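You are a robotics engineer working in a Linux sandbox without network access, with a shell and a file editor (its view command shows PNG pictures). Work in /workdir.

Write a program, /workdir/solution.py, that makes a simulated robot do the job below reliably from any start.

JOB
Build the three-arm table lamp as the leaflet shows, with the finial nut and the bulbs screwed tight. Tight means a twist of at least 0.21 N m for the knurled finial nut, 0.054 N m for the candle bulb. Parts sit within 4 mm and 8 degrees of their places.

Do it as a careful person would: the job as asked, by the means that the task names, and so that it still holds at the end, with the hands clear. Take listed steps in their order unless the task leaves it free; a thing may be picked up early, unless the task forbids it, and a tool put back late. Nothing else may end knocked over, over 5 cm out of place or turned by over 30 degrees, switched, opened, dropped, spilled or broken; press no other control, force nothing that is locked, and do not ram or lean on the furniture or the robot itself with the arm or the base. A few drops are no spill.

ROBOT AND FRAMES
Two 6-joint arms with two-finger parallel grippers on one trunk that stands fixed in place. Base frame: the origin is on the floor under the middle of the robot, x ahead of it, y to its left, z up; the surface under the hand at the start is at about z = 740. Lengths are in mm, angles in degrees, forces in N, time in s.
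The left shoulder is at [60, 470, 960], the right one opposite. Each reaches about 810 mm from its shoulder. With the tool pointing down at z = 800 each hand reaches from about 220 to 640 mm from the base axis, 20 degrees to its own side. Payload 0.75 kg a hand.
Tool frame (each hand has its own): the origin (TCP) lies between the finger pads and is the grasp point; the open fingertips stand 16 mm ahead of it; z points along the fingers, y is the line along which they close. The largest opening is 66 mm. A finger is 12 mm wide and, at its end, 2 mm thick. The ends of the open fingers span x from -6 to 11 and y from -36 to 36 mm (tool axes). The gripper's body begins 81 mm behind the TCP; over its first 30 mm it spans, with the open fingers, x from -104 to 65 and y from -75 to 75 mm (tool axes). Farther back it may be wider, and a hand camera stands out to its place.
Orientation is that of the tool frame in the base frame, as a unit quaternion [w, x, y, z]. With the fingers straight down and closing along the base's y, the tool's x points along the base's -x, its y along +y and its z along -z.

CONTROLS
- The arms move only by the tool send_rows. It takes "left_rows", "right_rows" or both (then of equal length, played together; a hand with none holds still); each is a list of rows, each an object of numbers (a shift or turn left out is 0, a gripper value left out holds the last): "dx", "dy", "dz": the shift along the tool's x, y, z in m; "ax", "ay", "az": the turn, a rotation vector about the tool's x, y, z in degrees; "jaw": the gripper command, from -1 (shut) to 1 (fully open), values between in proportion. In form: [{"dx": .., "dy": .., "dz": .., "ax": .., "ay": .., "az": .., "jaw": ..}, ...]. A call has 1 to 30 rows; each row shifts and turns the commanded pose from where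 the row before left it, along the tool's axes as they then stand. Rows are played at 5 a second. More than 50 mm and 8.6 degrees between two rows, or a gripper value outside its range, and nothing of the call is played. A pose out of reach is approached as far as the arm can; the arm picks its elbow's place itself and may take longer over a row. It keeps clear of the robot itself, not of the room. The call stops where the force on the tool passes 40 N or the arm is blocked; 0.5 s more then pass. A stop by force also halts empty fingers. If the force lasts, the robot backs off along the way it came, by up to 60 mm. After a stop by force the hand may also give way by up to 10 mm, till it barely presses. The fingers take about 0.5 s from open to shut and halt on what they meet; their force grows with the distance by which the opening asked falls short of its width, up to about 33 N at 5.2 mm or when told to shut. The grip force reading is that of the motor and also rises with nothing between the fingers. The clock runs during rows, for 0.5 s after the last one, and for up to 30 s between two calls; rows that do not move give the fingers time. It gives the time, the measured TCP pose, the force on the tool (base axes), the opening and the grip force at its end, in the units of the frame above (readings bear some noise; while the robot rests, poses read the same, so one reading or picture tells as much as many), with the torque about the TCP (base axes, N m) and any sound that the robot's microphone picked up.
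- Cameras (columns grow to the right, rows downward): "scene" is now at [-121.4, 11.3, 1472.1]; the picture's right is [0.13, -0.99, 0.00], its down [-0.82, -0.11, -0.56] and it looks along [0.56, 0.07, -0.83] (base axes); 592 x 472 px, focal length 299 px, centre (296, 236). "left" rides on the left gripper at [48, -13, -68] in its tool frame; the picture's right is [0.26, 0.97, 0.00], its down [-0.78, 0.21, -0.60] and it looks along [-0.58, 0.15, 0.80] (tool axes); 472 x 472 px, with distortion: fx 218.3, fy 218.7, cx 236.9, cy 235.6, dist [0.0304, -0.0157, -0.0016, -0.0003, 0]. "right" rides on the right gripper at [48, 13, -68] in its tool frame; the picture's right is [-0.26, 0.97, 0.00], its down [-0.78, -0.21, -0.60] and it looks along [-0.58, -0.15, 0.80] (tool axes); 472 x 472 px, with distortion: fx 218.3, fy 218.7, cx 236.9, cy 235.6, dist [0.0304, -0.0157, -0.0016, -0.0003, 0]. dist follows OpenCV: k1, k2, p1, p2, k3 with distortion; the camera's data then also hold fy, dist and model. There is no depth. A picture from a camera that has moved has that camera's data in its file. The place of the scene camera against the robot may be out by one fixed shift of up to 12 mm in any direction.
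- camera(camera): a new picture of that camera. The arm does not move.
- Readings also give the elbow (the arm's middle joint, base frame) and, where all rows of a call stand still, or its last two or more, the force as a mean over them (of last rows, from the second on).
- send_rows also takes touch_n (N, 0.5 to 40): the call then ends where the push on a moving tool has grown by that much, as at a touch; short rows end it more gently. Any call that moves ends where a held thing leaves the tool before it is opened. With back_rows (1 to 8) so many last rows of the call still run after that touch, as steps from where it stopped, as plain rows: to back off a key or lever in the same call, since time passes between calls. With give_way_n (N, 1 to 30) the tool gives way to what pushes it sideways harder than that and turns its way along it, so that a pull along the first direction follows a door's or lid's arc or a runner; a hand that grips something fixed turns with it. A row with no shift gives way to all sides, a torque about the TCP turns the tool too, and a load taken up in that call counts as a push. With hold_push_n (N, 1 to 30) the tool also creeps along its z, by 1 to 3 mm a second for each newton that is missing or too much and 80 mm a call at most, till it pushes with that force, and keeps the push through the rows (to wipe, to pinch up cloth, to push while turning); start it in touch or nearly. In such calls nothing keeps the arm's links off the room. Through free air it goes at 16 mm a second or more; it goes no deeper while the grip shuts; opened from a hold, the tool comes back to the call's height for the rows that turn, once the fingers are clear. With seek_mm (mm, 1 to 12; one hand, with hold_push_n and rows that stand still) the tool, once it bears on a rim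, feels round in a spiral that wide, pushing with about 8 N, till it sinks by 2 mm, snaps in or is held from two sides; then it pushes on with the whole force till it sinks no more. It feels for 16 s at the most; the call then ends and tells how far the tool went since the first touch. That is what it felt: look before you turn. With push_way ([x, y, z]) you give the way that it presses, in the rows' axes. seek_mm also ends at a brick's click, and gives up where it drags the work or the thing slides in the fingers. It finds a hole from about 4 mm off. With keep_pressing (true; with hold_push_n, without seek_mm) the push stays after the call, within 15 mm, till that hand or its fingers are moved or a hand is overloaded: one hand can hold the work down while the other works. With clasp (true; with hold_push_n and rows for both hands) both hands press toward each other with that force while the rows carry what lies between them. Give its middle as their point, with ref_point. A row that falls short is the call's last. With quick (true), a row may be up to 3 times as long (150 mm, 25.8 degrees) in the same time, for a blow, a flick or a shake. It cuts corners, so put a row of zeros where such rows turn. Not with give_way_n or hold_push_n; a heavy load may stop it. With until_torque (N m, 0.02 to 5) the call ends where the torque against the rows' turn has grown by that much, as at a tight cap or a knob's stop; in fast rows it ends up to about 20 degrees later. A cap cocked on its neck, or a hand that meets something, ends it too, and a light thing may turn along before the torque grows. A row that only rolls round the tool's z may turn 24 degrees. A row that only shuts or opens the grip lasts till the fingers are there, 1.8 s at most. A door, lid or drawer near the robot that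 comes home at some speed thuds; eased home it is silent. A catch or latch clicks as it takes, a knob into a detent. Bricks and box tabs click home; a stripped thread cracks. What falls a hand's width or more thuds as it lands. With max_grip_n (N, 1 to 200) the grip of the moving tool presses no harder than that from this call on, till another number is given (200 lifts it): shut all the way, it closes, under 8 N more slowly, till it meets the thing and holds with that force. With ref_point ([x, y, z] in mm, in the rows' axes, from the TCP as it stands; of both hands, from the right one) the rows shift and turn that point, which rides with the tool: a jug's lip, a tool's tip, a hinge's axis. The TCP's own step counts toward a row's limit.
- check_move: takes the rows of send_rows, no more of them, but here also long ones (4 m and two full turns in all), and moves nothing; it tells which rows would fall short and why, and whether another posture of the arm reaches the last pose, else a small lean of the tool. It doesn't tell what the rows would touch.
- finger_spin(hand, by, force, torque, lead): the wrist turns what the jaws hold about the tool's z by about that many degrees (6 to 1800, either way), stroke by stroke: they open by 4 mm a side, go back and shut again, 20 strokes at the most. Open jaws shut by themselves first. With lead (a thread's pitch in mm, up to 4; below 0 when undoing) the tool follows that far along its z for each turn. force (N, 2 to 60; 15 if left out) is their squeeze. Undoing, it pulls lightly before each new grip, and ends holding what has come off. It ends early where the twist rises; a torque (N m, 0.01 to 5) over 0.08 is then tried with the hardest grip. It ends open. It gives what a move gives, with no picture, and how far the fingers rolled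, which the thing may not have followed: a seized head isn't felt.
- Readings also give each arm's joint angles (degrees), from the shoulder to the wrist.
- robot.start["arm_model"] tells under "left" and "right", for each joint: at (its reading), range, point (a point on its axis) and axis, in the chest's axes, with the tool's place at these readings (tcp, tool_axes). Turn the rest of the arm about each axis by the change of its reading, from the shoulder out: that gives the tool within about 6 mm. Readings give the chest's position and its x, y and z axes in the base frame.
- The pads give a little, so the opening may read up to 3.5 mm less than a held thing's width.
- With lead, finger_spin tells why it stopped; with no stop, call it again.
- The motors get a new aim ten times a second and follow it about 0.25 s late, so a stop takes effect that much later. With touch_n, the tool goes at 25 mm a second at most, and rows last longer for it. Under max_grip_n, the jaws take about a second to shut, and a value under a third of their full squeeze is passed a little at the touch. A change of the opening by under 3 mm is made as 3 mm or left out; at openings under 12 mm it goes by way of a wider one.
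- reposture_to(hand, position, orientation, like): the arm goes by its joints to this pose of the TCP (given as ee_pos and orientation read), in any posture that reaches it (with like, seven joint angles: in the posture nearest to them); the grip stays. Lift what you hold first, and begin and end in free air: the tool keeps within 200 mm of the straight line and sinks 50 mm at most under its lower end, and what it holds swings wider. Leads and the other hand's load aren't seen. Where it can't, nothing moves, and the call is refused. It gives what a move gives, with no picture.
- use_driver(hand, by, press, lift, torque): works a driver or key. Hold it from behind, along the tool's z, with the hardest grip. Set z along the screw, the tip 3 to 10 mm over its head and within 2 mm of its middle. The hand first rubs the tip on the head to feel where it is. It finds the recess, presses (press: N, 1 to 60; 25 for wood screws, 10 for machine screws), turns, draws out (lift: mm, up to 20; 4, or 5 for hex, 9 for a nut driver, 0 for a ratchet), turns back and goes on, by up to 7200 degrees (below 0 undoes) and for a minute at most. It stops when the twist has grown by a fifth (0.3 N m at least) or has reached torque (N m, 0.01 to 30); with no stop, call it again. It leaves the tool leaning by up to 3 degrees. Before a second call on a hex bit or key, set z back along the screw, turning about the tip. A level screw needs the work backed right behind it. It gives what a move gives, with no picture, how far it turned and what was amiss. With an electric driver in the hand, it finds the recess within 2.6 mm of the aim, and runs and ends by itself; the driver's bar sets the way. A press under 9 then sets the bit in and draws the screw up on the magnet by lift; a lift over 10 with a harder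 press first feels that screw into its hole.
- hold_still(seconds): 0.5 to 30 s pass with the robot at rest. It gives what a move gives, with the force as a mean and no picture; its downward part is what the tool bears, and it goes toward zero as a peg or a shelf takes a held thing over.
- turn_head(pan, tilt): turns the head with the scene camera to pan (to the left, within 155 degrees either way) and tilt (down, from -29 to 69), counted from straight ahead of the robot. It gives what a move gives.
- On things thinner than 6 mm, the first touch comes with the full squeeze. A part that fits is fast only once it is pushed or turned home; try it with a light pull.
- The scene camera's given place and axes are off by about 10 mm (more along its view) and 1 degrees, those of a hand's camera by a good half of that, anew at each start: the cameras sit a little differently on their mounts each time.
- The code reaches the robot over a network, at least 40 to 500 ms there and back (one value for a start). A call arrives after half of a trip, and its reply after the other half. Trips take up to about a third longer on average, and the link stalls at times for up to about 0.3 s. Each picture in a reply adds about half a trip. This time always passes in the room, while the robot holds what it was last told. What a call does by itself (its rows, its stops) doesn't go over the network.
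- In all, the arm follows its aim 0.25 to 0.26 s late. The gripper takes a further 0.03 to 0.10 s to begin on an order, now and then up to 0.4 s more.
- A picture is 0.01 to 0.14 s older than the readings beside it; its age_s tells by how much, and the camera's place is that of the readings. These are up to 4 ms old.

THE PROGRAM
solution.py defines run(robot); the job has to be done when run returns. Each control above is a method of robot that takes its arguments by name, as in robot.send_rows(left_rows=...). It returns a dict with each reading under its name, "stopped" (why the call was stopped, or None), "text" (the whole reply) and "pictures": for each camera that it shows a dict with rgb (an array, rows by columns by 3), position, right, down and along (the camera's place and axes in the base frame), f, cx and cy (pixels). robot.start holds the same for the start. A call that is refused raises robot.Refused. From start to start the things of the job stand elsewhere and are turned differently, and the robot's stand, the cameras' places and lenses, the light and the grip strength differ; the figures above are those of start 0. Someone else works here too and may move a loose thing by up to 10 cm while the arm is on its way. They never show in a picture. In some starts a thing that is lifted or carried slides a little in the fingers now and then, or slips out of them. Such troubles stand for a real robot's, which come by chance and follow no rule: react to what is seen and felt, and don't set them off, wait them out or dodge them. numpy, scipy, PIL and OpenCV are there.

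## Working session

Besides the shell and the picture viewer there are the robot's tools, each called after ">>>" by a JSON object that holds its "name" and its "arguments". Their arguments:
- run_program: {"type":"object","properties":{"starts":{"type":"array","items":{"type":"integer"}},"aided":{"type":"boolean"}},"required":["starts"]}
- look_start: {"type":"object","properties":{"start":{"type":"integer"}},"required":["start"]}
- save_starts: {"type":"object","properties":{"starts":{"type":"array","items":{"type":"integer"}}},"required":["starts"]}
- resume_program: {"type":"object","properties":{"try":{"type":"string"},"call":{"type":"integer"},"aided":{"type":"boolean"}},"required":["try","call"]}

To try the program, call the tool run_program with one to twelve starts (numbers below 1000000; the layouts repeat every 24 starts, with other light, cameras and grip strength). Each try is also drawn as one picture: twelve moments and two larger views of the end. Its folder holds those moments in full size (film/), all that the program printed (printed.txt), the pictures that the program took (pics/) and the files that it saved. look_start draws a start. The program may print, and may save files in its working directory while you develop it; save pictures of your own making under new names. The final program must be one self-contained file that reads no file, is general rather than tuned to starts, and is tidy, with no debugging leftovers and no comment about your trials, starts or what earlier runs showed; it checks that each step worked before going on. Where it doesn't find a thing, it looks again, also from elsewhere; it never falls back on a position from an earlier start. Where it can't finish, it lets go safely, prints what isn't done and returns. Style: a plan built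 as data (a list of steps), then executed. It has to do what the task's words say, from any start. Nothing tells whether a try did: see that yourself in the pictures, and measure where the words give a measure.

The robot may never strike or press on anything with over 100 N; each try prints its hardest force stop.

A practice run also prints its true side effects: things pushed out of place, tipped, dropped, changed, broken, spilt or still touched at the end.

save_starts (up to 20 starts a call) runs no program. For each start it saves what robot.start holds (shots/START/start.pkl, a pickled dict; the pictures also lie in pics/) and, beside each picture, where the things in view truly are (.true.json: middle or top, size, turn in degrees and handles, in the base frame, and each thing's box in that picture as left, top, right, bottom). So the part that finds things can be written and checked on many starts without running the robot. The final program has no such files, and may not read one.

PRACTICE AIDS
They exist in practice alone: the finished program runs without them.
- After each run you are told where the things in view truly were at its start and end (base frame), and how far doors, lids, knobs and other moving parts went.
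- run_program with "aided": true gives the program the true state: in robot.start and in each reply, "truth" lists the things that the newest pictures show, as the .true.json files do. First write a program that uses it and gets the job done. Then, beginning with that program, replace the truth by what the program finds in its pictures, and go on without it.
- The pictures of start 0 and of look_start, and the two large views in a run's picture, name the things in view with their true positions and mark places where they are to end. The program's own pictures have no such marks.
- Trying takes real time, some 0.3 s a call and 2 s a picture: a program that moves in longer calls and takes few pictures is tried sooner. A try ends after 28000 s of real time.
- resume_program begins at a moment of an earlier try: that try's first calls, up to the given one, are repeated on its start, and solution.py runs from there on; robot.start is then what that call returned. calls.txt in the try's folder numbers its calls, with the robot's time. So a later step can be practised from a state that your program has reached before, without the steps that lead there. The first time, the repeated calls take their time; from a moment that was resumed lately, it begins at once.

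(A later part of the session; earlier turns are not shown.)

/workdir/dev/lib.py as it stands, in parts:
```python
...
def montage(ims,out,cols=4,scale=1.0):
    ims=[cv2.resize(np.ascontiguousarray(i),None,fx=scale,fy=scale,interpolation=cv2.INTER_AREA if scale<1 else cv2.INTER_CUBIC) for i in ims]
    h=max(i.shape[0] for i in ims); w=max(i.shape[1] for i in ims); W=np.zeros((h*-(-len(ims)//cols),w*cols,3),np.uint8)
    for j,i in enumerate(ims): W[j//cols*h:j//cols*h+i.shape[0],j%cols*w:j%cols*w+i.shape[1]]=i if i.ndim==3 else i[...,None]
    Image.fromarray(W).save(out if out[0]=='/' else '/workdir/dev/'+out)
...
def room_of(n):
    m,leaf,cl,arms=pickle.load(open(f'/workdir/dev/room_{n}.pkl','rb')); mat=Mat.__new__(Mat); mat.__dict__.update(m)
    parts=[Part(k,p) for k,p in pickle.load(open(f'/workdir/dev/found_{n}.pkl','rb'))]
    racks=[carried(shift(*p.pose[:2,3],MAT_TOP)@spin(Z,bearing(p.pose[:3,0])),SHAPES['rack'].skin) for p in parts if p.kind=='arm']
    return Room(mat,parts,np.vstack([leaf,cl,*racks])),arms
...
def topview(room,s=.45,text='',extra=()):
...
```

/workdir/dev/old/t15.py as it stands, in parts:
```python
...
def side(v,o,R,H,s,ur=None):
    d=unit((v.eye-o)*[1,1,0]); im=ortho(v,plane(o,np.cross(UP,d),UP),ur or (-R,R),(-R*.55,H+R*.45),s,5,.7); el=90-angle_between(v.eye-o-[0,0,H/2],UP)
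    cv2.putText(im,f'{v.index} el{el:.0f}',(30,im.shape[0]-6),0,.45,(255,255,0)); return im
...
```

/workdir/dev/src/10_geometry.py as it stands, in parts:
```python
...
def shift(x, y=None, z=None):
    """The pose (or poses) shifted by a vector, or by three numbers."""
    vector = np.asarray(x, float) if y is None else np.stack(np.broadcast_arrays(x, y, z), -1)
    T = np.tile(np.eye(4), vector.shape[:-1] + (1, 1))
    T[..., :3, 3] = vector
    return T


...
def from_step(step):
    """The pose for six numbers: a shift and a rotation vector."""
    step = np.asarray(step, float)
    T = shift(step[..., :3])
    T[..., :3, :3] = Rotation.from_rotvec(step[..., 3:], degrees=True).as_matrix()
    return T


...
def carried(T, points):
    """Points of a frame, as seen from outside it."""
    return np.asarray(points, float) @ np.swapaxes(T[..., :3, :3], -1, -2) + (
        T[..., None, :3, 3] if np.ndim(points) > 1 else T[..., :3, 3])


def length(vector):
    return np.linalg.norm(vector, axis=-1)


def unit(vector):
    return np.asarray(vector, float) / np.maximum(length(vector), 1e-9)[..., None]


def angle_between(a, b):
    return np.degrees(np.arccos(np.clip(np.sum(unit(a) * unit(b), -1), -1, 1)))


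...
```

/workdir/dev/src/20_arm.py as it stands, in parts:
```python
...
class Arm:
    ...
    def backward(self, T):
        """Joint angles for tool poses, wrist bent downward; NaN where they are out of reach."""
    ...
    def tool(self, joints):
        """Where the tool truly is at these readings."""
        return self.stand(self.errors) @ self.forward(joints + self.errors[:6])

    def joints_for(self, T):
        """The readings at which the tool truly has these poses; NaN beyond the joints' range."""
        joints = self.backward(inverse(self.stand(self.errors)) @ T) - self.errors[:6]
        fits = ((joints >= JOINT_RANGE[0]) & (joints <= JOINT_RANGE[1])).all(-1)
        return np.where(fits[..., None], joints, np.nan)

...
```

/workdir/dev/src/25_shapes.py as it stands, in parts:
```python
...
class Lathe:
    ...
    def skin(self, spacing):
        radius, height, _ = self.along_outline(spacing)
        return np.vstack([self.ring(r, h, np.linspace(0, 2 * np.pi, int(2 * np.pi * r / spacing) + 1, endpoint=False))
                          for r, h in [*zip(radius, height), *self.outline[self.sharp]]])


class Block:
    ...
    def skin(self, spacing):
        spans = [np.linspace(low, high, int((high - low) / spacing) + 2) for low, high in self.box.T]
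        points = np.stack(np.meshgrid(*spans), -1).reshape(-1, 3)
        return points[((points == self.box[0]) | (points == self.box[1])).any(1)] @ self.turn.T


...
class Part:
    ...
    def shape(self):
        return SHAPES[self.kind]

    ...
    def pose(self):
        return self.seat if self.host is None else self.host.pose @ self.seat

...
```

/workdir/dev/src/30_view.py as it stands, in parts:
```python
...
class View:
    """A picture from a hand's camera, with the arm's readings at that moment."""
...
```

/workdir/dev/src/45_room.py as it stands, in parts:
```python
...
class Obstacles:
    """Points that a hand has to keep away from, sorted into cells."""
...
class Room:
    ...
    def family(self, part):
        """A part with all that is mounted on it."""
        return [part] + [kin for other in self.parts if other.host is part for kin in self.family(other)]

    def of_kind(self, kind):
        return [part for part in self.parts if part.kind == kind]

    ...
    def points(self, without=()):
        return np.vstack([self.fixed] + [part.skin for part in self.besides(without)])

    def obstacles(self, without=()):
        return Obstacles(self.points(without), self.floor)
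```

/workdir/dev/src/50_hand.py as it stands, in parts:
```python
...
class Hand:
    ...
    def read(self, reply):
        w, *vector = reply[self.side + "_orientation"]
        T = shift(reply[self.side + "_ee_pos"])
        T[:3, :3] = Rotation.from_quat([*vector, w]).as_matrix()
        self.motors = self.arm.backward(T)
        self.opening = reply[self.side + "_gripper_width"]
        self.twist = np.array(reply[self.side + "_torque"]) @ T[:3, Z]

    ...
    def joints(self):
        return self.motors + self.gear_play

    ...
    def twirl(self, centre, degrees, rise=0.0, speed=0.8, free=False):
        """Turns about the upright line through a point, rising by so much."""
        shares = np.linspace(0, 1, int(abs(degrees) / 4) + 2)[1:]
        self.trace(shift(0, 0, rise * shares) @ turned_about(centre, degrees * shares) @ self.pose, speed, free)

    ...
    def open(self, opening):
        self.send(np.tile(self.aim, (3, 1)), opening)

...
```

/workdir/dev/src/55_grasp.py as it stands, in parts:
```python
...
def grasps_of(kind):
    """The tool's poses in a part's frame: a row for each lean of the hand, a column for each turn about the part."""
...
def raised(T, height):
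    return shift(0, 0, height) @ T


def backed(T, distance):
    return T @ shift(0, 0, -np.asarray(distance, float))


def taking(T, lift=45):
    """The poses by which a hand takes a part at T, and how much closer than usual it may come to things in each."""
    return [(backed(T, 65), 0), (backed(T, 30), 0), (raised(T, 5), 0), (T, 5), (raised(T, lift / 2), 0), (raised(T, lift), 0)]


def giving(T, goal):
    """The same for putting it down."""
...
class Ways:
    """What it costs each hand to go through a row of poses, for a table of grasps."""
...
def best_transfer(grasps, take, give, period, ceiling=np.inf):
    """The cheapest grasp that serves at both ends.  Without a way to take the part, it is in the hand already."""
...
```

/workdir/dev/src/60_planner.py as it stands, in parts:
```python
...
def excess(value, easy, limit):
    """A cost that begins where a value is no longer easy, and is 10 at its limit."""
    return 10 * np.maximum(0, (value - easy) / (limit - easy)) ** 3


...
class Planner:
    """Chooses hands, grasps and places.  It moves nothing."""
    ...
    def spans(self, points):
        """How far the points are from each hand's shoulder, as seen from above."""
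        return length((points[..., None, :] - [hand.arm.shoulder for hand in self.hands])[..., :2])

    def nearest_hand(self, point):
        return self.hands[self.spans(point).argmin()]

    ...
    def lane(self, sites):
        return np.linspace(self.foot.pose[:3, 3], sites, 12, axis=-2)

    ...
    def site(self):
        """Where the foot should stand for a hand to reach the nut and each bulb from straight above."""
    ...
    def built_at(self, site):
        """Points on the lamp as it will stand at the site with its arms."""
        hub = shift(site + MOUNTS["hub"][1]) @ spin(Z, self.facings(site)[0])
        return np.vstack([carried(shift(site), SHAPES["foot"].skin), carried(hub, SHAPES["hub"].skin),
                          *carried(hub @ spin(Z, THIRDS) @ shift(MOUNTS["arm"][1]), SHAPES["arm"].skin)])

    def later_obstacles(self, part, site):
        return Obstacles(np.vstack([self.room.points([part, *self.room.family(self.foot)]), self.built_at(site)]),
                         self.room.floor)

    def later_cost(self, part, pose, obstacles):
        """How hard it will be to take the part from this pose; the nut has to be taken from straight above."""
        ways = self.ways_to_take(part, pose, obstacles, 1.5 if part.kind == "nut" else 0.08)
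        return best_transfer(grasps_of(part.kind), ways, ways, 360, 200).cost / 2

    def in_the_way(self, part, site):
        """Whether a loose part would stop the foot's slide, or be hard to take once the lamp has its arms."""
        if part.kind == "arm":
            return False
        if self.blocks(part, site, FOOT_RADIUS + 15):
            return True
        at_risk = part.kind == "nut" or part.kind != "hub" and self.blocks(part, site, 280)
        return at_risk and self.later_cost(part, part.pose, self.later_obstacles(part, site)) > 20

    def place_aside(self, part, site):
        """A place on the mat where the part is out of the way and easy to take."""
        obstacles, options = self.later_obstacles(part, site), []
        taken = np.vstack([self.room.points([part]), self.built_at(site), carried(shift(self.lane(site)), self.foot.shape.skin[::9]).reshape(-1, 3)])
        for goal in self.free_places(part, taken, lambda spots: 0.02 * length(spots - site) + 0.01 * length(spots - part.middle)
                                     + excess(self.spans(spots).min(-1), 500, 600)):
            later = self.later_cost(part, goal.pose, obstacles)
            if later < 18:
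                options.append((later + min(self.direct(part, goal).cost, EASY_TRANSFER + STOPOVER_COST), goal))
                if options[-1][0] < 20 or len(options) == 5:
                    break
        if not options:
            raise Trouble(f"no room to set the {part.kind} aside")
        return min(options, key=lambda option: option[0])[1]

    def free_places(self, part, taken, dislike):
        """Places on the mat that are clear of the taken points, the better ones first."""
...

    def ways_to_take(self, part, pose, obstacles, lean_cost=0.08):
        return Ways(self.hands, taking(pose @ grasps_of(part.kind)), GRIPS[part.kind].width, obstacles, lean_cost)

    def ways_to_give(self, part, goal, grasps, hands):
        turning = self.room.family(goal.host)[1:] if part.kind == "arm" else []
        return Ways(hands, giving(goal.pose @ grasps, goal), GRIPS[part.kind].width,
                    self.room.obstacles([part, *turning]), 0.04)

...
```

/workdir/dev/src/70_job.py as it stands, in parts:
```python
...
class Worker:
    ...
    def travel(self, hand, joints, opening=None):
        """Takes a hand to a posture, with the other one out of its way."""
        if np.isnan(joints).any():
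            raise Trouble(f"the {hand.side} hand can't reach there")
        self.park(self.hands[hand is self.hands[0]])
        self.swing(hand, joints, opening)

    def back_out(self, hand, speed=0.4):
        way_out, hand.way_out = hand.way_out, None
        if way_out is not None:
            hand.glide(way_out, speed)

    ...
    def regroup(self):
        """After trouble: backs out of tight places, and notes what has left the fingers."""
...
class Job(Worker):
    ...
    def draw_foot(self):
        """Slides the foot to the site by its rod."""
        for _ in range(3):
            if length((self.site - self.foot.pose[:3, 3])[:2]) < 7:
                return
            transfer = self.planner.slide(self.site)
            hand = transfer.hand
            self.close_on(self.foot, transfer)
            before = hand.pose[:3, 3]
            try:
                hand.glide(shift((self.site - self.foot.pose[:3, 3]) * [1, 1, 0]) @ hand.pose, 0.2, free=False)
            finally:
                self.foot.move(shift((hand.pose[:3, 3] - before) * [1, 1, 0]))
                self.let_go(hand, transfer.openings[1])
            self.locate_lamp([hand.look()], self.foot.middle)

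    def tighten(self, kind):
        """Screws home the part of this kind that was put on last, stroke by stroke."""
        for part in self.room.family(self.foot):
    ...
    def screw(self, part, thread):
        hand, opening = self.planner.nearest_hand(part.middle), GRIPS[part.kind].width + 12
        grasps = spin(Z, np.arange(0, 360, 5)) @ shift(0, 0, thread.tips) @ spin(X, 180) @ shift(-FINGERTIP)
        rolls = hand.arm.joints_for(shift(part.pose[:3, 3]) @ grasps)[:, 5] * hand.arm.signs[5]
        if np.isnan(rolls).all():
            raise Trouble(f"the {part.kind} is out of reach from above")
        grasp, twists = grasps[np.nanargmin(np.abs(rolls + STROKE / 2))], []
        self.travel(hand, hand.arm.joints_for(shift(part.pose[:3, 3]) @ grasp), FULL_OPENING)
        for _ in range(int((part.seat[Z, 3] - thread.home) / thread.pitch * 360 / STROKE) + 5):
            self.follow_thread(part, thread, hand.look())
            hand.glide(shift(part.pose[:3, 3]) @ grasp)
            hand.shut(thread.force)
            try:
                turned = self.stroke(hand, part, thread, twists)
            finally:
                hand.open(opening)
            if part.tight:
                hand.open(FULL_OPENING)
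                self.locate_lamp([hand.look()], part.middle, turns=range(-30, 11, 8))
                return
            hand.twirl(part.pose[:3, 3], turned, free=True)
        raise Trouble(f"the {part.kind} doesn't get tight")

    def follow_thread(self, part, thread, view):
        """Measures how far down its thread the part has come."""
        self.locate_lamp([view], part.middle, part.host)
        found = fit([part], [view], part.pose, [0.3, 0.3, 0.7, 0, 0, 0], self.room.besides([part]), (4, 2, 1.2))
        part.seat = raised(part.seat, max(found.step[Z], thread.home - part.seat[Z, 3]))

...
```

```bash
cd /workdir/dev; cat > dry.py <<'EOF'
import lib,sys,time
from lib import *
PIC=dict(rgb=np.zeros((472,472,3),np.uint8),f=218.3,fy=218.7,cx=236.9,cy=235.6,dist=[0.0304,-0.0157,-0.0016,-0.0003,0])
verbose='-v' in sys.argv; LOG=[]
class FakeHand(Hand):
    def __init__(s,robot,side):
        s.side,s.arm=side,Arm(side); s.gear_play=np.zeros(6); s.motors=SURVEY[-1].copy(); s.aim=s.motors.copy(); s.way=np.zeros(6); s.sag=np.zeros(6); s.opening=66; s.load=s.view=s.way_out=None; s.twist=0; s.clock=0; s.pics=0
    drag=np.zeros(6)
    def send(s,aims,opening=None,**k):
        s.motors=aims[-1].copy(); s.aim=s.motors.copy(); s.clock+=len(aims)*.2+.8
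        if opening is not None: s.opening=opening if opening>0 else GRIPS[min(JOB.room.parts,key=lambda p:length(carried(p.pose,[0,0,GRIPS[p.kind].height])-carried(s.pose,FINGERTIP-UP*GRIPS[p.kind].depth))).kind].width
        s.twist=-.04-sum(.3 for p in JOB.room.family(JOB.foot) if p.kind in THREADS and not p.tight and p.seat[2,3]<THREADS[p.kind].home+.3)
    def look(s):
        s.pics+=1; s.clock+=.4; s.view=View(s.arm,PIC,s.joints,s.opening); return s.view
lib.Hand=FakeHand
lib.fit=lambda *a,**k:Fit(np.zeros(6),np.eye(4),.6,100)
lib.best_fit=lib.fit
nl=Planner.next_leg
def next_leg(s,part,goal):
    t=time.time(); tr,leg=nl(s,part,goal); held=part.host in s.hands
    if not held:
        lean=angle_between((part.pose@tr.grasp)[:3,2],-UP); LOG.append(f"{part.kind}{'' if leg.host else '>' if leg is goal else '~'}:{tr.hand.side[0]}{lean:.0f}/{tr.cost:.0f}"+(f'[{time.time()-t:.0f}s]' if time.time()-t>3 else ''))
    if verbose: print(part.kind,'held' if held else 'loose',part.middle,'->',leg.pose[:3,3],tr.hand.side,round(tr.cost,1),tr.openings,round(time.time()-t,1))
    return tr,leg
Planner.next_leg=next_leg
def layout(n):
    if os.path.exists(f'room_{n}.pkl'): return room_of(n)
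ims=[]
for n in map(int,[a for a in sys.argv[2:] if a!='-v']):
    room,arms=layout(n); JOB=job=Job(None); t=time.process_time(); LOG.clear()
    for h,a in zip(job.hands,arms): h.arm.__dict__.update(a)
    job.room=room; job.planner=Planner(room,job.hands); job.foot=job.planner.foot; f0=job.foot.pose[:2,3]; im=None
    for step in PLAN[1:]:
        try: job.regroup(); getattr(job,step[0])(*step[1:])
        except Trouble as e: LOG.append(f'FAIL {step} {e}'); break
        if step==('mount','arm',3): im=topview(room,text=str(n))
    ims.append(im if im is not None else topview(room,text=f'{n} fail'))
    print(n,f0.round(),'->',job.site[:2] if job.site is not None else None,'cpu',round(time.process_time()-t),'sim',round(sum(h.clock for h in job.hands)),'pics',sum(h.pics for h in job.hands),' '.join(LOG),flush=True)
montage(ims,sys.argv[1],3)
EOF
export OPENBLAS_NUM_THREADS=1; timeout 500 python3 dry.py a.png 0 -v
```

```text
stem loose [ 376.63 -164.97  767.  ] -> [522.26 -42.52 784.01] right 5.4 (np.float64(56.0), np.float64(56.0)) 0.3
stem held [ 376.63 -164.97  812.  ] -> [522.26 -42.52 784.01] right 1.8 (np.int64(0), np.float64(56.0)) 0.0
bead loose [407.63  25.84 764.38] -> [522.26 -42.52 820.01] right 2.7 (np.float64(55.5), np.float64(55.5)) 0.1
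bead held [407.63  25.84 809.38] -> [522.26 -42.52 820.01] right 0.9 (np.int64(0), np.float64(55.5)) 0.0
cover loose [381.66 -37.61 755.5 ] -> [365.  50. 749.] right 10.3 (np.float64(63.0), np.float64(63.0)) 0.6
cover held [381.66 -37.61 800.5 ] -> [365.  50. 749.] right 3.9 (np.int64(0), np.float64(63.0)) 0.0
nut loose [599.22 109.83 765.77] -> [415. 180. 749.] left 10.9 (np.float64(44.0), np.float64(44.0)) 0.4
nut held [599.22 109.83 810.77] -> [415. 180. 749.] left 5.1 (np.int64(0), np.float64(44.0)) 0.1
bulb loose [ 501.75 -338.85  764.47] -> [ 455.   -375.1   766.02] right 57.8 (np.float64(41.5), np.float64(49.5)) 18.1
bulb held [ 501.75 -338.85  809.47] -> [ 455.   -375.1   766.02] right 0.7 (np.int64(0), np.float64(49.5)) 0.0
bulb loose [ 602.68 -335.3   763.72] -> [339.9  -50.   766.02] right 21.9 (np.float64(41.5), np.float64(49.5)) 0.5
bulb held [ 602.68 -335.3   808.72] -> [339.9  -50.   766.02] right 0.6 (np.int64(0), np.float64(49.5)) 0.3
bulb loose [374.9  -49.94 766.  ] -> [449.9  270.   766.02] left 3.0 (np.float64(49.5), np.float64(49.5)) 0.2
bulb held [374.9  -49.94 811.  ] -> [449.9  270.   766.02] left 0.5 (np.int64(0), np.float64(49.5)) 0.0
hub loose [428.87 105.7  761.18] -> [ 386.   -116.    850.01] left 4.5 (np.float64(66.0), np.float64(66.0)) 0.1
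hub held [428.87 105.7  806.18] -> [ 386.   -116.    850.01] left 1.5 (np.int64(0), np.float64(66.0)) 0.0
arm loose [ 491.85 -256.36  800.28] -> [ 391.37 -133.18  877.01] right 8.0 (np.float64(27.0), np.float64(27.0)) 0.0
arm held [ 491.82 -256.31  845.28] -> [ 391.37 -133.18  877.01] right 4.4 (np.int64(0), np.float64(27.0)) 0.0
arm loose [ 396.54 -257.9   800.57] -> [ 391.37 -133.18  877.01] right 11.1 (np.float64(27.0), np.float64(27.0)) 0.0
arm held [ 396.51 -257.86  845.57] -> [ 391.37 -133.18  877.01] right 5.9 (np.int64(0), np.float64(27.0)) 0.0
arm loose [ 587.22 -253.72  800.39] -> [ 391.37 -133.18  877.01] right 11.7 (np.float64(27.0), np.float64(27.0)) 0.0
arm held [ 587.17 -253.6   845.39] -> [ 391.37 -133.18  877.01] right 5.9 (np.int64(0), np.float64(27.0)) 0.0
cover loose [364.88  50.07 756.1 ] -> [ 386.   -116.    884.01] left 7.9 (np.float64(63.0), np.float64(63.0)) 0.6
cover held [364.82  50.03 801.1 ] -> [ 386.   -116.    884.01] left 2.4 (np.int64(0), np.float64(63.0)) 0.0
nut loose [415. 180. 765.] -> [355.  50. 749.] left 7.7 (np.float64(44.0), np.float64(44.0)) 1.1
nut held [415. 180. 810.] -> [355.  50. 749.] left 3.7 (np.int64(0), np.float64(44.0)) 0.3
nut loose [355.  50. 765.] -> [ 386.   -116.    906.01] right 10.6 (np.float64(44.0), np.float64(44.0)) 0.2
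nut held [355.  50. 810.] -> [ 386.   -116.    906.01] right 1.2 (np.int64(0), np.float64(44.0)) 0.0
pan loose [333.03 183.67 755.02] -> [ 484.48 -133.36  887.01] left 10.8 (np.float64(66.0), np.float64(66.0)) 0.1
pan held [333.03 183.67 800.02] -> [ 484.48 -133.36  887.01] left 3.5 (np.int64(0), np.float64(66.0)) 0.0
pan loose [491.82 195.42 755.41] -> [ 321.72 -192.6   887.01] left 7.5 (np.float64(66.0), np.float64(66.0)) 0.1
pan held [491.82 195.42 800.41] -> [ 321.72 -192.6   887.01] left 1.8 (np.int64(0), np.float64(66.0)) 0.0
pan loose [586.96 197.63 755.37] -> [351.8  -22.03 887.01] left 2.9 (np.float64(66.0), np.float64(66.0)) 0.1
pan held [586.96 197.63 800.37] -> [351.8  -22.03 887.01] left 0.6 (np.int64(0), np.float64(66.0)) 0.0
sleeve loose [ 555.15 -150.99  761.56] -> [ 484.48 -133.36  890.41] right 5.7 (np.float64(45.0), np.float64(45.0)) 0.5
sleeve held [ 555.08 -150.88  806.56] -> [ 484.48 -133.36  890.41] right 2.3 (np.int64(0), np.float64(45.0)) 0.0
sleeve loose [494.26  98.31 763.07] -> [ 321.72 -192.6   890.41] left 6.4 (np.float64(45.0), np.float64(45.0)) 0.1
sleeve held [494.26  98.32 808.06] -> [ 321.72 -192.6   890.41] left 2.8 (np.int64(0), np.float64(45.0)) 0.0
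sleeve loose [547.73  85.49 762.99] -> [351.8  -22.03 890.41] left 3.0 (np.float64(45.0), np.float64(45.0)) 0.1
sleeve held [547.73  85.49 807.99] -> [351.8  -22.03 890.41] left 1.2 (np.int64(0), np.float64(45.0)) 0.0
bulb loose [ 455. -340.  766.] -> [ 484.48 -133.36  916.31] right 3.6 (np.float64(49.5), np.float64(49.5)) 0.1
bulb held [ 455. -340.  811.] -> [ 484.48 -133.36  916.31] right 3.6 (np.int64(0), np.float64(49.5)) 0.0
0 [522. -43.] -> [ 386. -116.] cpu 39 sim 1338 pics 204 stem:r45/5 bead:r23/3 cover>:r15/10 nut>:l38/11 bulb>:r11/58[18s] bulb~:r7/22 bulb>:l12/3 hub:l37/4 arm:r1/8 arm:r11/11 arm:r11/12 cover:l30/8 nut~:l8/8 nut:r30/11 pan:l52/11 pan:l45/7 pan:l15/3 sleeve:r30/6 sleeve:l45/6 sleeve:l23/3 bulb:r0/4 FAIL ('tighten', 'bulb') no free way
```

```bash
cd /workdir/dev; cat > ed.py <<'EOF'
import os; os.chdir('/workdir/dev')
def sub(f,a,b,n=1):
    import glob; f=glob.glob(f'src/{f}*')[0] if not os.path.exists(f) else f
    s=open(f).read(); assert s.count(a)>=1,(f,a); assert n==0 or s.count(a)==n,(f,s.count(a),a); open(f,'w').write(s.replace(a,b))
EOF
python3 - <<'EOF'
exec(open('/workdir/dev/ed.py').read())
sub('60','''    def later_obstacles(self, part, site):
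        return Obstacles(np.vstack([self.room.points([part, *self.room.family(self.foot)]), self.built_at(site)]),
                         self.room.floor)

    def later_cost(self, part, pose, obstacles):
        """How hard it will be to take the part from this pose; the nut has to be taken from straight above."""
        ways = self.ways_to_take(part, pose, obstacles, 1.5 if part.kind == "nut" else 0.08)
        return best_transfer(grasps_of(part.kind), ways, ways, 360, 200).cost / 2
''','''    def later_points(self, part, site):
        """What will stand round a part once the lamp has its arms."""
        gone = [part, *self.room.family(self.foot), *self.room.of_kind("arm"), *self.room.of_kind("hub")]
        return np.vstack([self.room.points(gone), self.built_at(site)])

    def later_cost(self, part, pose, site):
        """How hard it will be to take the part from this pose then."""
        hands = [self.nearest_hand(site)] if part.kind == "nut" else self.hands
        ways = self.ways_to_take(part, pose, Obstacles(self.later_points(part, site), self.room.floor), hands, part.kind == "nut")
        return best_transfer(grasps_of(part.kind), ways, ways, 360, 100).cost / 2
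''')
sub('60','self.later_cost(part, part.pose, self.later_obstacles(part, site)) > 20','self.later_cost(part, part.pose, site) > 20')
sub('60','''        obstacles, options = self.later_obstacles(part, site), []
        taken = np.vstack([self.room.points([part]), self.built_at(site), carried(shift(self.lane(site)), self.foot.shape.skin[::9]).reshape(-1, 3)])
        for goal in self.free_places(part, taken, lambda spots: 0.02 * length(spots - site) + 0.01 * length(spots - part.middle)
                                     + excess(self.spans(spots).min(-1), 500, 600)):
            later = self.later_cost(part, goal.pose, obstacles)
''','''        swept = carried(shift(self.lane(site)), self.foot.shape.skin[::9])
        taken, options = np.vstack([self.room.points([part]), self.built_at(site), *swept]), []
        hands = [self.spans(site).argmin()] if part.kind == "nut" else [0, 1]
        for goal in self.free_places(part, taken, lambda spots: 0.02 * length(spots - site) + 0.01 * length(
                spots - part.middle) + excess(self.spans(spots)[:, hands].min(-1), 510, 610)):
            later = self.later_cost(part, goal.pose, site)
''')
sub('60','''    def ways_to_take(self, part, pose, obstacles, lean_cost=0.08):
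        return Ways(self.hands, taking(pose @ grasps_of(part.kind)), GRIPS[part.kind].width, obstacles, lean_cost)
''','''    def ways_to_take(self, part, pose, obstacles, hands=None, upright=False):
        return Ways(hands or self.hands, taking(pose @ grasps_of(part.kind)), GRIPS[part.kind].width, obstacles,
                    0.9 if upright else 0.08)
''')
sub('60','''self.room.obstacles([part, *turning]), 0.04)''','''self.room.obstacles([part, *turning]), 1.5 if part.kind == "nut" and goal.host else 0.04)''')
sub('70','''        self.travel(hand, hand.arm.joints_for(shift(part.pose[:3, 3]) @ grasp), FULL_OPENING)
        for _ in range(int((part.seat[Z, 3] - thread.home) / thread.pitch * 360 / STROKE) + 5):
            self.follow_thread(part, thread, hand.look())
''','''        self.travel(hand, hand.arm.joints_for(withdrawn(shift(part.pose[:3, 3]) @ grasp, hand)), FULL_OPENING)
        for _ in range(int((part.seat[Z, 3] - thread.home) / thread.pitch * 360 / STROKE) + 5):
            self.follow_thread(part, thread, hand.look())
''')
sub('70','''            finally:
                hand.open(opening)
            if part.tight:
                hand.open(FULL_OPENING)
''','''            finally:
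                hand.open(opening)
                hand.way_out = withdrawn(hand.pose, hand)
            if part.tight:
                hand.open(FULL_OPENING)
                self.back_out(hand)
''')
sub('70','''            hand.twirl(part.pose[:3, 3], turned, free=True)
''','''            hand.twirl(part.pose[:3, 3], turned, free=True)
            hand.way_out = withdrawn(hand.pose, hand)
''')
sub('55','''def taking(T''','''def withdrawn(T, hand):
    """Off an upright part that a hand has gripped from above, leaning toward its shoulder to stay within reach."""
    tips, lean = carried(T, FINGERTIP), 15 * unit(np.cross(UP, hand.arm.shoulder - T[:3, 3]))
    return from_step([*tips, *lean]) @ shift(-tips) @ backed(T, 55)


def taking(T''')
EOF
export OPENBLAS_NUM_THREADS=1; (timeout 550 python3 dry.py a.png 0 3 5 6 9 10 > o1.txt 2>&1 &  timeout 550 python3 dry.py b.png 13 14 19 20 21 23 > o2.txt 2>&1; wait); cat o1.txt o2.txt
```

```text
0 [522. -43.] -> [ 386. -116.] cpu 19 sim 1942 pics 249 stem:r45/5 bead:r23/3 cover>:r15/10 nut~:l38/11 nut>:r0/4 hub:l37/4 arm:r1/8 arm:r11/11 arm:r11/12 cover:l30/8 nut:r0/2 pan:l52/11 pan:l45/7 pan:l15/3 sleeve:r30/6 sleeve:l45/6 sleeve:l23/3 bulb:r39/7 bulb:r37/17 bulb:r11/8 shade:l74/9 shade:l52/8 shade:l21/3
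3 [537. -41.] -> [386. -50.] cpu 12 sim 1937 pics 242 stem:r45/5 bead:r30/4 cover>:l15/5 nut>:l38/16 hub:l15/2 arm:r1/4 arm:r1/5 arm:r11/7 cover:l23/6 nut:r0/2 pan:l53/9 pan:l15/2 pan:l0/0 sleeve:l15/2 sleeve:r15/2 sleeve:l45/12 bulb:r3/3 bulb:r3/4 bulb:r19/6 shade:l38/5 shade:l29/4 shade:l14/2
5 [521. -49.] -> [ 386. -122.] cpu 9 sim 218 pics 41 stem:r45/5 bead:r22/3 cover>:r15/8 nut~:l30/8 nut>:r0/4 FAIL ('make_room',) no way to bring the sleeve to its place
6 [512. -58.] -> [ 380. -128.] cpu 32 sim 1154 pics 171 stem:r45/30 bead:l45/6 cover>:r15/6 nut~:l38/10[11s] nut>:r15/34 sleeve>:r0/0 hub:r30/4 arm:r1/4 arm:r1/5 arm:r11/8 cover:r30/11 nut:r0/2 pan:r45/11 pan:l45/5 pan:l7/1 sleeve:l23/3 sleeve:r30/8 sleeve:r45/54 FAIL ('mount', 'sleeve', 3) no free way
9 [411.  99.] -> [320.  46.] cpu 15 sim 1849 pics 235 stem:r38/38 bead:l0/0 cover>:l0/4 hub:l0/0 arm:r11/7 arm:r11/7 arm:r11/8 cover:l8/5 nut:l0/0 pan:l15/2 pan:l0/0 pan:l15/2 sleeve:l15/2 sleeve:l7/1 sleeve:r30/4 bulb:r10/4 bulb:r38/8 bulb:r11/5 shade:l8/2 shade:l1/0 shade:l14/2
10 [515.  52.] -> [374.  40.] cpu 16 sim 1498 pics 190 stem:l45/5 bead:l22/3 cover>:l0/13 hub:l0/0 arm:r21/20 arm:r21/21 arm:r31/21 cover:l8/5 nut:l7/24 pan:l22/14 pan:l0/5 pan:l0/6 sleeve:l22/3 sleeve:l15/2 sleeve:r23/5 bulb:r19/7 bulb:r16/6 FAIL ('mount', 'bulb', 3) no way to bring the bulb to its place
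13 [461.  -9.] -> [338. -44.] cpu 16 sim 1908 pics 242 stem:l45/5 bead:r15/2 cover>:l0/7 nut>:l37/9 hub:l7/1 arm:r2/8 arm:r1/9 arm:r1/9 cover:l15/5 nut:r8/15 pan:l38/6 pan:l15/3 pan:l0/0 sleeve:r15/3 sleeve:l23/3 sleeve:l23/4 bulb:r23/5 bulb:r2/4 bulb:r20/12 shade:l30/5 shade:l28/3 shade:l15/2
14 [492. -88.] -> [374. -50.] cpu 16 sim 1918 pics 242 stem:r45/5 bead:r15/2 cover>:l15/12 nut>:l45/22 hub:l15/2 arm:r1/10 arm:r1/13 arm:r1/13 cover:l15/5 nut:r0/19 pan:l52/12 pan:l15/7 pan:l8/7 sleeve:l15/2 sleeve:r0/0 sleeve:l38/8 bulb:r31/5 bulb:r3/4 bulb:r3/4 shade:l42/5 shade:l21/3 shade:l7/1
19 [460. -75.] -> [ 356. -128.] cpu 19 sim 1953 pics 249 stem:r45/5 bead:r0/0 cover>:l22/6 nut~:l30/9 nut>:r0/11 hub:r15/2 arm:r1/4 arm:r1/4 arm:r11/7 cover:l30/7 nut:r0/2 pan:r37/8 pan:l45/5 pan:l8/2 sleeve:r30/4 sleeve:l45/6 sleeve:l38/9 bulb:r2/3 bulb:r31/5 bulb:r2/4 shade:l1/3 shade:l39/9 shade:l21/3
20 [497.  75.] -> [374.  40.] cpu 14 sim 1866 pics 242 stem:l45/5 bead:l15/2 cover>:l0/11 nut>:l22/17 hub:l0/0 arm:r21/22 arm:r21/23 arm:r31/34 cover:l0/4 nut:l0/2 pan:l23/13 pan:l0/6 pan:l0/7 sleeve:l22/3 sleeve:l7/1 sleeve:r37/10 bulb:r25/5 bulb:r11/5 bulb:r12/5 shade:l29/4 shade:l6/1 shade:l1/0
21 [567. -47.] -> [ 416. -128.] cpu 8 sim 485 pics 89 stem:r45/7 bead:r45/9 cover>:r0/7 nut~:l23/6 nut>:r0/4 sleeve>:r37/4 sleeve>:r0/5 hub:l45/5 arm:r1/5 arm:r11/11 FAIL ('mount', 'arm', 3) no way to bring the arm to its place
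23 [ 480. -103.] -> [ 380. -146.] cpu 33 sim 1087 pics 154 stem:r45/5 bead:r0/0 cover>:r7/8 nut~:l38/13[10s] nut>:r8/38 hub:r30/4 arm:r1/8 arm:r1/9 arm:r11/11 cover:r15/5 nut:r0/2 pan:r37/11 pan:l53/11 pan:l15/7 sleeve:l15/2 sleeve:r37/11 FAIL ('mount', 'sleeve', 2) no free way
```

```bash
cd /workdir/dev; python3 - <<'EOF'
exec(open('/workdir/dev/ed.py').read())
sub('dry.py','''except Trouble as e: LOG.append(f'FAIL {step} {e}'); break''','''except Trouble as e:
            LOG.append(f'FAIL {step} {e}')
            import traceback; tb=e.__traceback__; fr={}
            while tb: fr[tb.tb_frame.f_code.co_name]=tb.tb_frame.f_locals; tb=tb.tb_next
            if verbose: exec(open('why.py').read())
            break''')
EOF
cat > why.py <<'EOF'
if 'plan_route' in fr:
    L=fr['plan_route']; print('route',L['ends'],L['at_ends'],L['arm'].tool(L['ends'])[:,:3,3],len(L['nodes']),len(L['known']),sum(v for (i,j),v in L['known'].items() if i==0),sum(v for (i,j),v in L['known'].items() if j==1),list(fr))
elif 'next_leg' in fr:
    L=fr['next_leg']; part=L['part']; goal=L['goal']; O=room.obstacles([part]); print(part.kind,part.middle,part.pose[:3,2],goal.pose[:3,3])
    for name,W in (('take',job.planner.ways_to_take(part,part.pose,O)),('give',job.planner.ways_to_give(part,goal,grasps_of(part.kind),job.hands))):
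        for h in job.hands:
            out=[]
            for row in range(len(W.least[h])):
                ok=np.isfinite(W.least[h][row])
                if ok.any():
                    J=W.joints[h][row,ok]; g=(W.obstacles.gap(h.arm,J.reshape(-1,6),min(66,W.width+8),enough=10).reshape(J.shape[:2])+W.slack); k=g.min(1).argmax(); out.append(f'{row}:{ok.sum()}:{g[k].min():.0f}@{g[k].argmin()}')
            print(name,h.side,' '.join(out))
EOF
export OPENBLAS_NUM_THREADS=1; (for n in 5 6 10; do timeout 550 python3 dry.py a$n.png $n -v | grep -v -E "loose|held" ; done > o1.txt 2>&1 &  for n in 21 23; do timeout 550 python3 dry.py a$n.png $n -v | grep -v -E "loose|held"; done > o2.txt 2>&1; wait); cut -c1-420 o1.txt o2.txt; python3 -c "
from lib import *
montage([np.array(Image.open(f'a{n}.png'))[:,:562] for n in (5,6,10,21,23)],'a.png',3)"
```

```text
sleeve [619.47 -16.33 764.91] [-0.  0.  1.] [ 535. -250.  749.]
take left 
take right 5:2:-49@3 6:3:-31@2 7:3:-20@2 8:3:-18@2 20:3:-18@2 21:3:-18@2 22:3:-18@2 23:2:-18@4
give left 
give right 1:4:-124@6 2:8:-98@5 3:10:-83@5 4:12:-66@4 5:12:-51@4 6:15:-33@2 7:18:-15@2 8:18:-2@2 9:20:-1@1 10:24:1@1 11:24:7@2 12:34:10@0 13:34:10@0 14:34:9@2 15:34:10@0 16:34:10@0 17:28:10@0 18:24:7@2 19:20:2@2 20:18:-1@5 21:18:-3@5 22:15:-5@5 23:13:-10@2 24:10:-16@2 25:8:-29@5 26:4:-42@6 27:1:-61@6
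5 [521. -49.] -> [ 386. -122.] cpu 10 sim 218 pics 41 stem:r45/5 bead:r22/3 cover>:r15/8 nut~:l30/8 nut>:r0/4 FAIL ('make_room',) no way to bring the sleeve to its place
route [[ 31.73  11.98  99.7   15.79  42.61 141.31]
 [ 45.46  49.91  68.35 -40.75  24.86  47.11]] [26.93  1.02] [[ 457.66 -180.92  959.49]
 [ 563.89  -35.65  827.43]] 55 107 50 0 ['<module>', 'mount', 'bring', 'take', 'close_on', 'travel', 'swing', 'plan_route']
6 [512. -58.] -> [ 380. -128.] cpu 29 sim 1154 pics 171 stem:r45/30 bead:l45/6 cover>:r15/6 nut~:l38/10[9s] nut>:r15/34 sleeve>:r0/0 hub:r30/4 arm:r1/4 arm:r1/5 arm:r11/8 cover:r30/11 nut:r0/2 pan:r45/11 pan:l45/5 pan:l7/1 sleeve:l23/3 sleeve:r30/8 sleeve:r45/54 FAIL ('mount', 'sleeve', 3) no free way
bulb [ 642.93 -213.03  763.58] [ 0.8   0.58 -0.17] [399.88 -56.59 914.59]
take left 
take right 
give left 0:9:-28@3 1:9:-22@3 2:11:-18@6 3:12:-18@6 4:12:-14@3 5:13:2@6 6:12:10@0 7:12:10@0 8:12:10@0 9:11:10@0 10:9:10@0 11:5:10@0 17:6:10@0 18:10:10@0 19:12:10@0 20:13:10@0 21:13:10@0 22:12:10@0 23:13:8@6 24:12:-11@5 25:12:-16@3 26:11:-16@5 27:9:-18@6 28:9:-23@3
give right 0:12:10@0 1:14:10@0 2:14:10@0 3:16:10@0 4:16:10@0 5:16:10@0 6:16:10@0 7:16:10@0 8:18:10@0 9:18:10@0 10:18:10@0 11:18:10@0 12:18:10@0 13:20:10@0 14:34:10@0 15:24:10@0 16:20:10@0 17:20:10@0 18:20:10@0 19:19:10@0 20:18:10@0 21:16:10@0 22:16:10@0 23:16:10@0 24:16:10@0 25:16:10@0 26:14:10@0 27:14:10@0 28:12:10@0
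10 [515.  52.] -> [374.  40.] cpu 15 sim 1498 pics 190 stem:l45/5 bead:l22/3 cover>:l0/13 hub:l0/0 arm:r21/20 arm:r21/21 arm:r31/21 cover:l8/5 nut:l7/24 pan:l22/14 pan:l0/5 pan:l0/6 sleeve:l22/3 sleeve:l15/2 sleeve:r23/5 bulb:r19/7 bulb:r16/6 FAIL ('mount', 'bulb', 3) no way to bring the bulb to its place
arm [ 628.52 -258.75  802.1 ] [ 0.   -0.02  1.  ] [ 420.31 -145.48  878.61]
take left 
take right 5:1:8@2 6:1:7@2
give left 
give right 0:1:6@5 2:1:6@3 4:1:5@3
21 [567. -47.] -> [ 416. -128.] cpu 9 sim 485 pics 89 stem:r45/7 bead:r45/9 cover>:r0/7 nut~:l23/6 nut>:r0/4 sleeve>:r37/4 sleeve>:r0/5 hub:l45/5 arm:r1/5 arm:r11/11 FAIL ('mount', 'arm', 3) no way to bring the arm to its place
route [[  0.   -22.   108.     0.    94.     0.  ]
 [ 40.91  49.37  64.14  -7.27  28.06  10.32]] [30.   15.61] [[ 298.5  -467.75 1081.14]
 [ 569.79  -44.92  829.82]] 49 95 47 0 ['<module>', 'mount', 'bring', 'take', 'close_on', 'travel', 'swing', 'plan_route']
23 [ 480. -103.] -> [ 380. -146.] cpu 32 sim 1087 pics 154 stem:r45/5 bead:r0/0 cover>:r7/8 nut~:l38/13[9s] nut>:r8/38 hub:r30/4 arm:r1/8 arm:r1/9 arm:r11/11 cover:r15/5 nut:r0/2 pan:r37/11 pan:l53/11 pan:l15/7 sleeve:l15/2 sleeve:r37/11 FAIL ('mount', 'sleeve', 2) no free way
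```

View /workdir/dev/a.png

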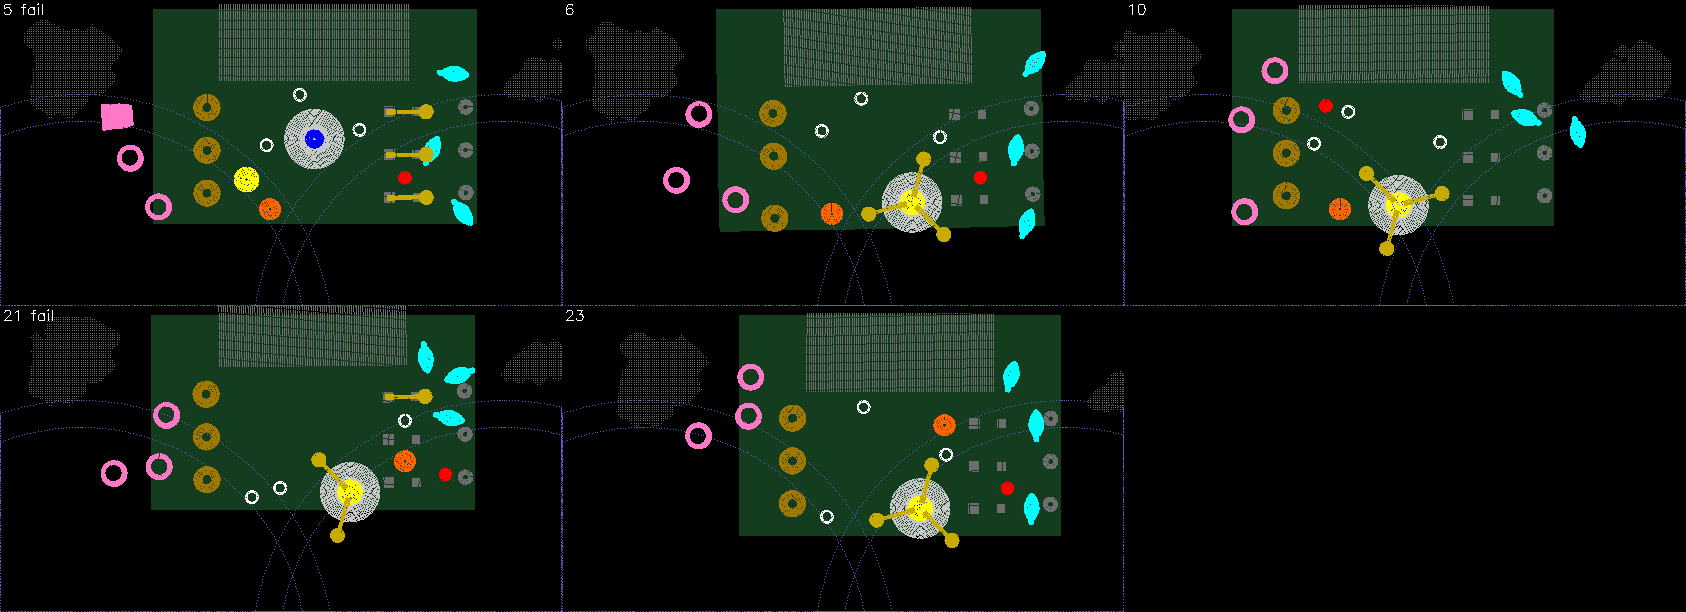

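```bash
cd /workdir/dev; cat >> why.py <<'EOF'
if 'plan_route' in fr:
    L=fr['plan_route']; a=L['arm']; P=a.tool(L['ends'][1])
    for name,f in (('up',lambda d:raised(P,d)),('back',lambda d:backed(P,d))):
        J=a.joints_for(np.array([f(d) for d in range(0,200,15)])); ok=~np.isnan(J).any(1); print(name,ok.astype(int),L['gap_at'](J[ok]))
    print(a.backward(np.array([raised(P,d) for d in range(0,200,30)])))
elif part.kind=='arm':
    T=giving(goal.pose@grasps_of('arm'),goal); print(goal.turn); 
    for r in (5,6): print(job.hands[1].arm.backward(np.array([t[0][r,0] for t in T]))[[0,4,-3,-1]])
EOF
export OPENBLAS_NUM_THREADS=1; (for n in 6; do timeout 550 python3 dry.py a$n.png $n -v | grep -v -E "loose|held" ; done > o1.txt 2>&1 &  for n in 21 23; do timeout 550 python3 dry.py a$n.png $n -v | grep -v -E "loose|held"; done > o2.txt 2>&1; wait); cut -c1-220 o1.txt o2.txt
```

```text
route [[ 31.73  11.98  99.7   15.79  42.61 141.31]
 [ 45.46  49.91  68.35 -40.75  24.86  47.11]] [26.93  1.02] [[ 457.66 -180.92  959.49]
 [ 563.89  -35.65  827.43]] 55 107 50 0 ['<module>', 'mount', 'bring', 'take', 'close_on', 'travel', 'swing', 'plan_route']
up [1 1 1 1 1 1 1 1 1 1 1 1 1 1] [ 1.02 -2.94  6.66 13.64 13.92 16.38 21.78 27.77 30.   30.   30.   30.   30.   30.  ]
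back [1 1 1 1 1 1 1 1 1 1 1 1 1 1] [  1.02 -10.13 -13.06 -12.79 -12.7   -6.76   2.23   6.85   3.26   2.9    2.9    5.26  20.1   30.  ]
[[ 45.21  49.44  68.56 -39.35  24.06  52.34]
 [ 45.21  46.48  68.03 -34.92  26.85  47.44]
 [ 45.21  43.87  66.82 -31.08  30.05  43.08]
 [ 45.21  41.67  64.9  -27.82  33.64  39.24]
 [ 45.21  39.91  62.21 -25.05  37.63  35.83]
 [ 45.21  38.66  58.65 -22.71  42.03  32.79]
 [ 45.21  38.01  54.05 -20.73  46.91  30.02]]
6 [512. -58.] -> [ 380. -128.] cpu 30 sim 1154 pics 171 stem:r45/30 bead:l45/6 cover>:r15/6 nut~:l38/10[10s] nut>:r15/34 sleeve>:r0/0 hub:r30/4 arm:r1/4 arm:r1/5 arm:r11/8 cover:r30/11 nut:r0/2 pan:r45/11 pan:l45/5 pan:l
arm [ 628.52 -258.75  802.1 ] [ 0.   -0.02  1.  ] [ 420.31 -145.48  878.61]
take left 
take right 5:1:8@2 6:1:7@2
give left 
give right 0:1:6@5 2:1:6@3 4:1:5@3
-58.85095505267381
[[ 33.23  21.28  84.69  20.3   68.43 102.77]
 [ 33.23  24.81  89.75  21.78  60.41  99.36]
 [ 43.57  15.46 104.69   0.76  39.85 178.07]
 [ 43.51   8.63 104.56   0.7   46.81 178.12]]
[[ 29.09  20.34  89.29  32.02  65.5   92.93]
 [ 29.09  24.4   93.75  34.51  58.37  87.63]
 [ 43.44  11.68 113.95   1.89  24.39 176.93]
 [ 43.32   3.14 116.01   1.63  30.88 177.15]]
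21 [567. -47.] -> [ 416. -128.] cpu 8 sim 485 pics 89 stem:r45/7 bead:r45/9 cover>:r0/7 nut~:l23/6 nut>:r0/4 sleeve>:r37/4 sleeve>:r0/5 hub:l45/5 arm:r1/5 arm:r11/11 FAIL ('mount', 'arm', 3) no way to bring the arm to it
route [[  0.   -22.   108.     0.    94.     0.  ]
 [ 40.91  49.37  64.14  -7.27  28.06  10.32]] [30.   15.61] [[ 298.5  -467.75 1081.14]
 [ 569.79  -44.92  829.82]] 49 95 47 0 ['<module>', 'mount', 'bring', 'take', 'close_on', 'travel', 'swing', 'plan_route']
up [1 1 1 1 1 1 1 1 1 1 1 1 1 1] [15.61 14.12  9.25 14.91 23.14 30.   30.   30.   30.   30.   30.   30.   30.   30.  ]
back [1 1 1 1 1 1 1 1 1 1 1 1 1 1] [15.61 11.49  0.59 -2.89 -2.89 -0.36  7.91 11.05 15.18 27.66 30.   30.   30.   30.  ]
[[40.94 49.75 63.79 -7.63 29.34 11.54]
 [40.94 47.11 62.76 -6.87 32.98 10.65]
 [40.94 44.88 60.99 -6.22 36.96  9.85]
 [40.94 43.1  58.4  -5.66 41.3   9.14]
 [40.94 41.85 54.89 -5.19 46.04  8.48]
 [40.94 41.24 50.25 -4.79 51.27  7.88]
 [40.94 41.48 44.07 -4.44 57.18  7.29]]
23 [ 480. -103.] -> [ 380. -146.] cpu 32 sim 1087 pics 154 stem:r45/5 bead:r0/0 cover>:r7/8 nut~:l38/13[10s] nut>:r8/38 hub:r30/4 arm:r1/8 arm:r1/9 arm:r11/11 cover:r15/5 nut:r0/2 pan:r37/11 pan:l53/11 pan:l15/7 sleeve:l
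```

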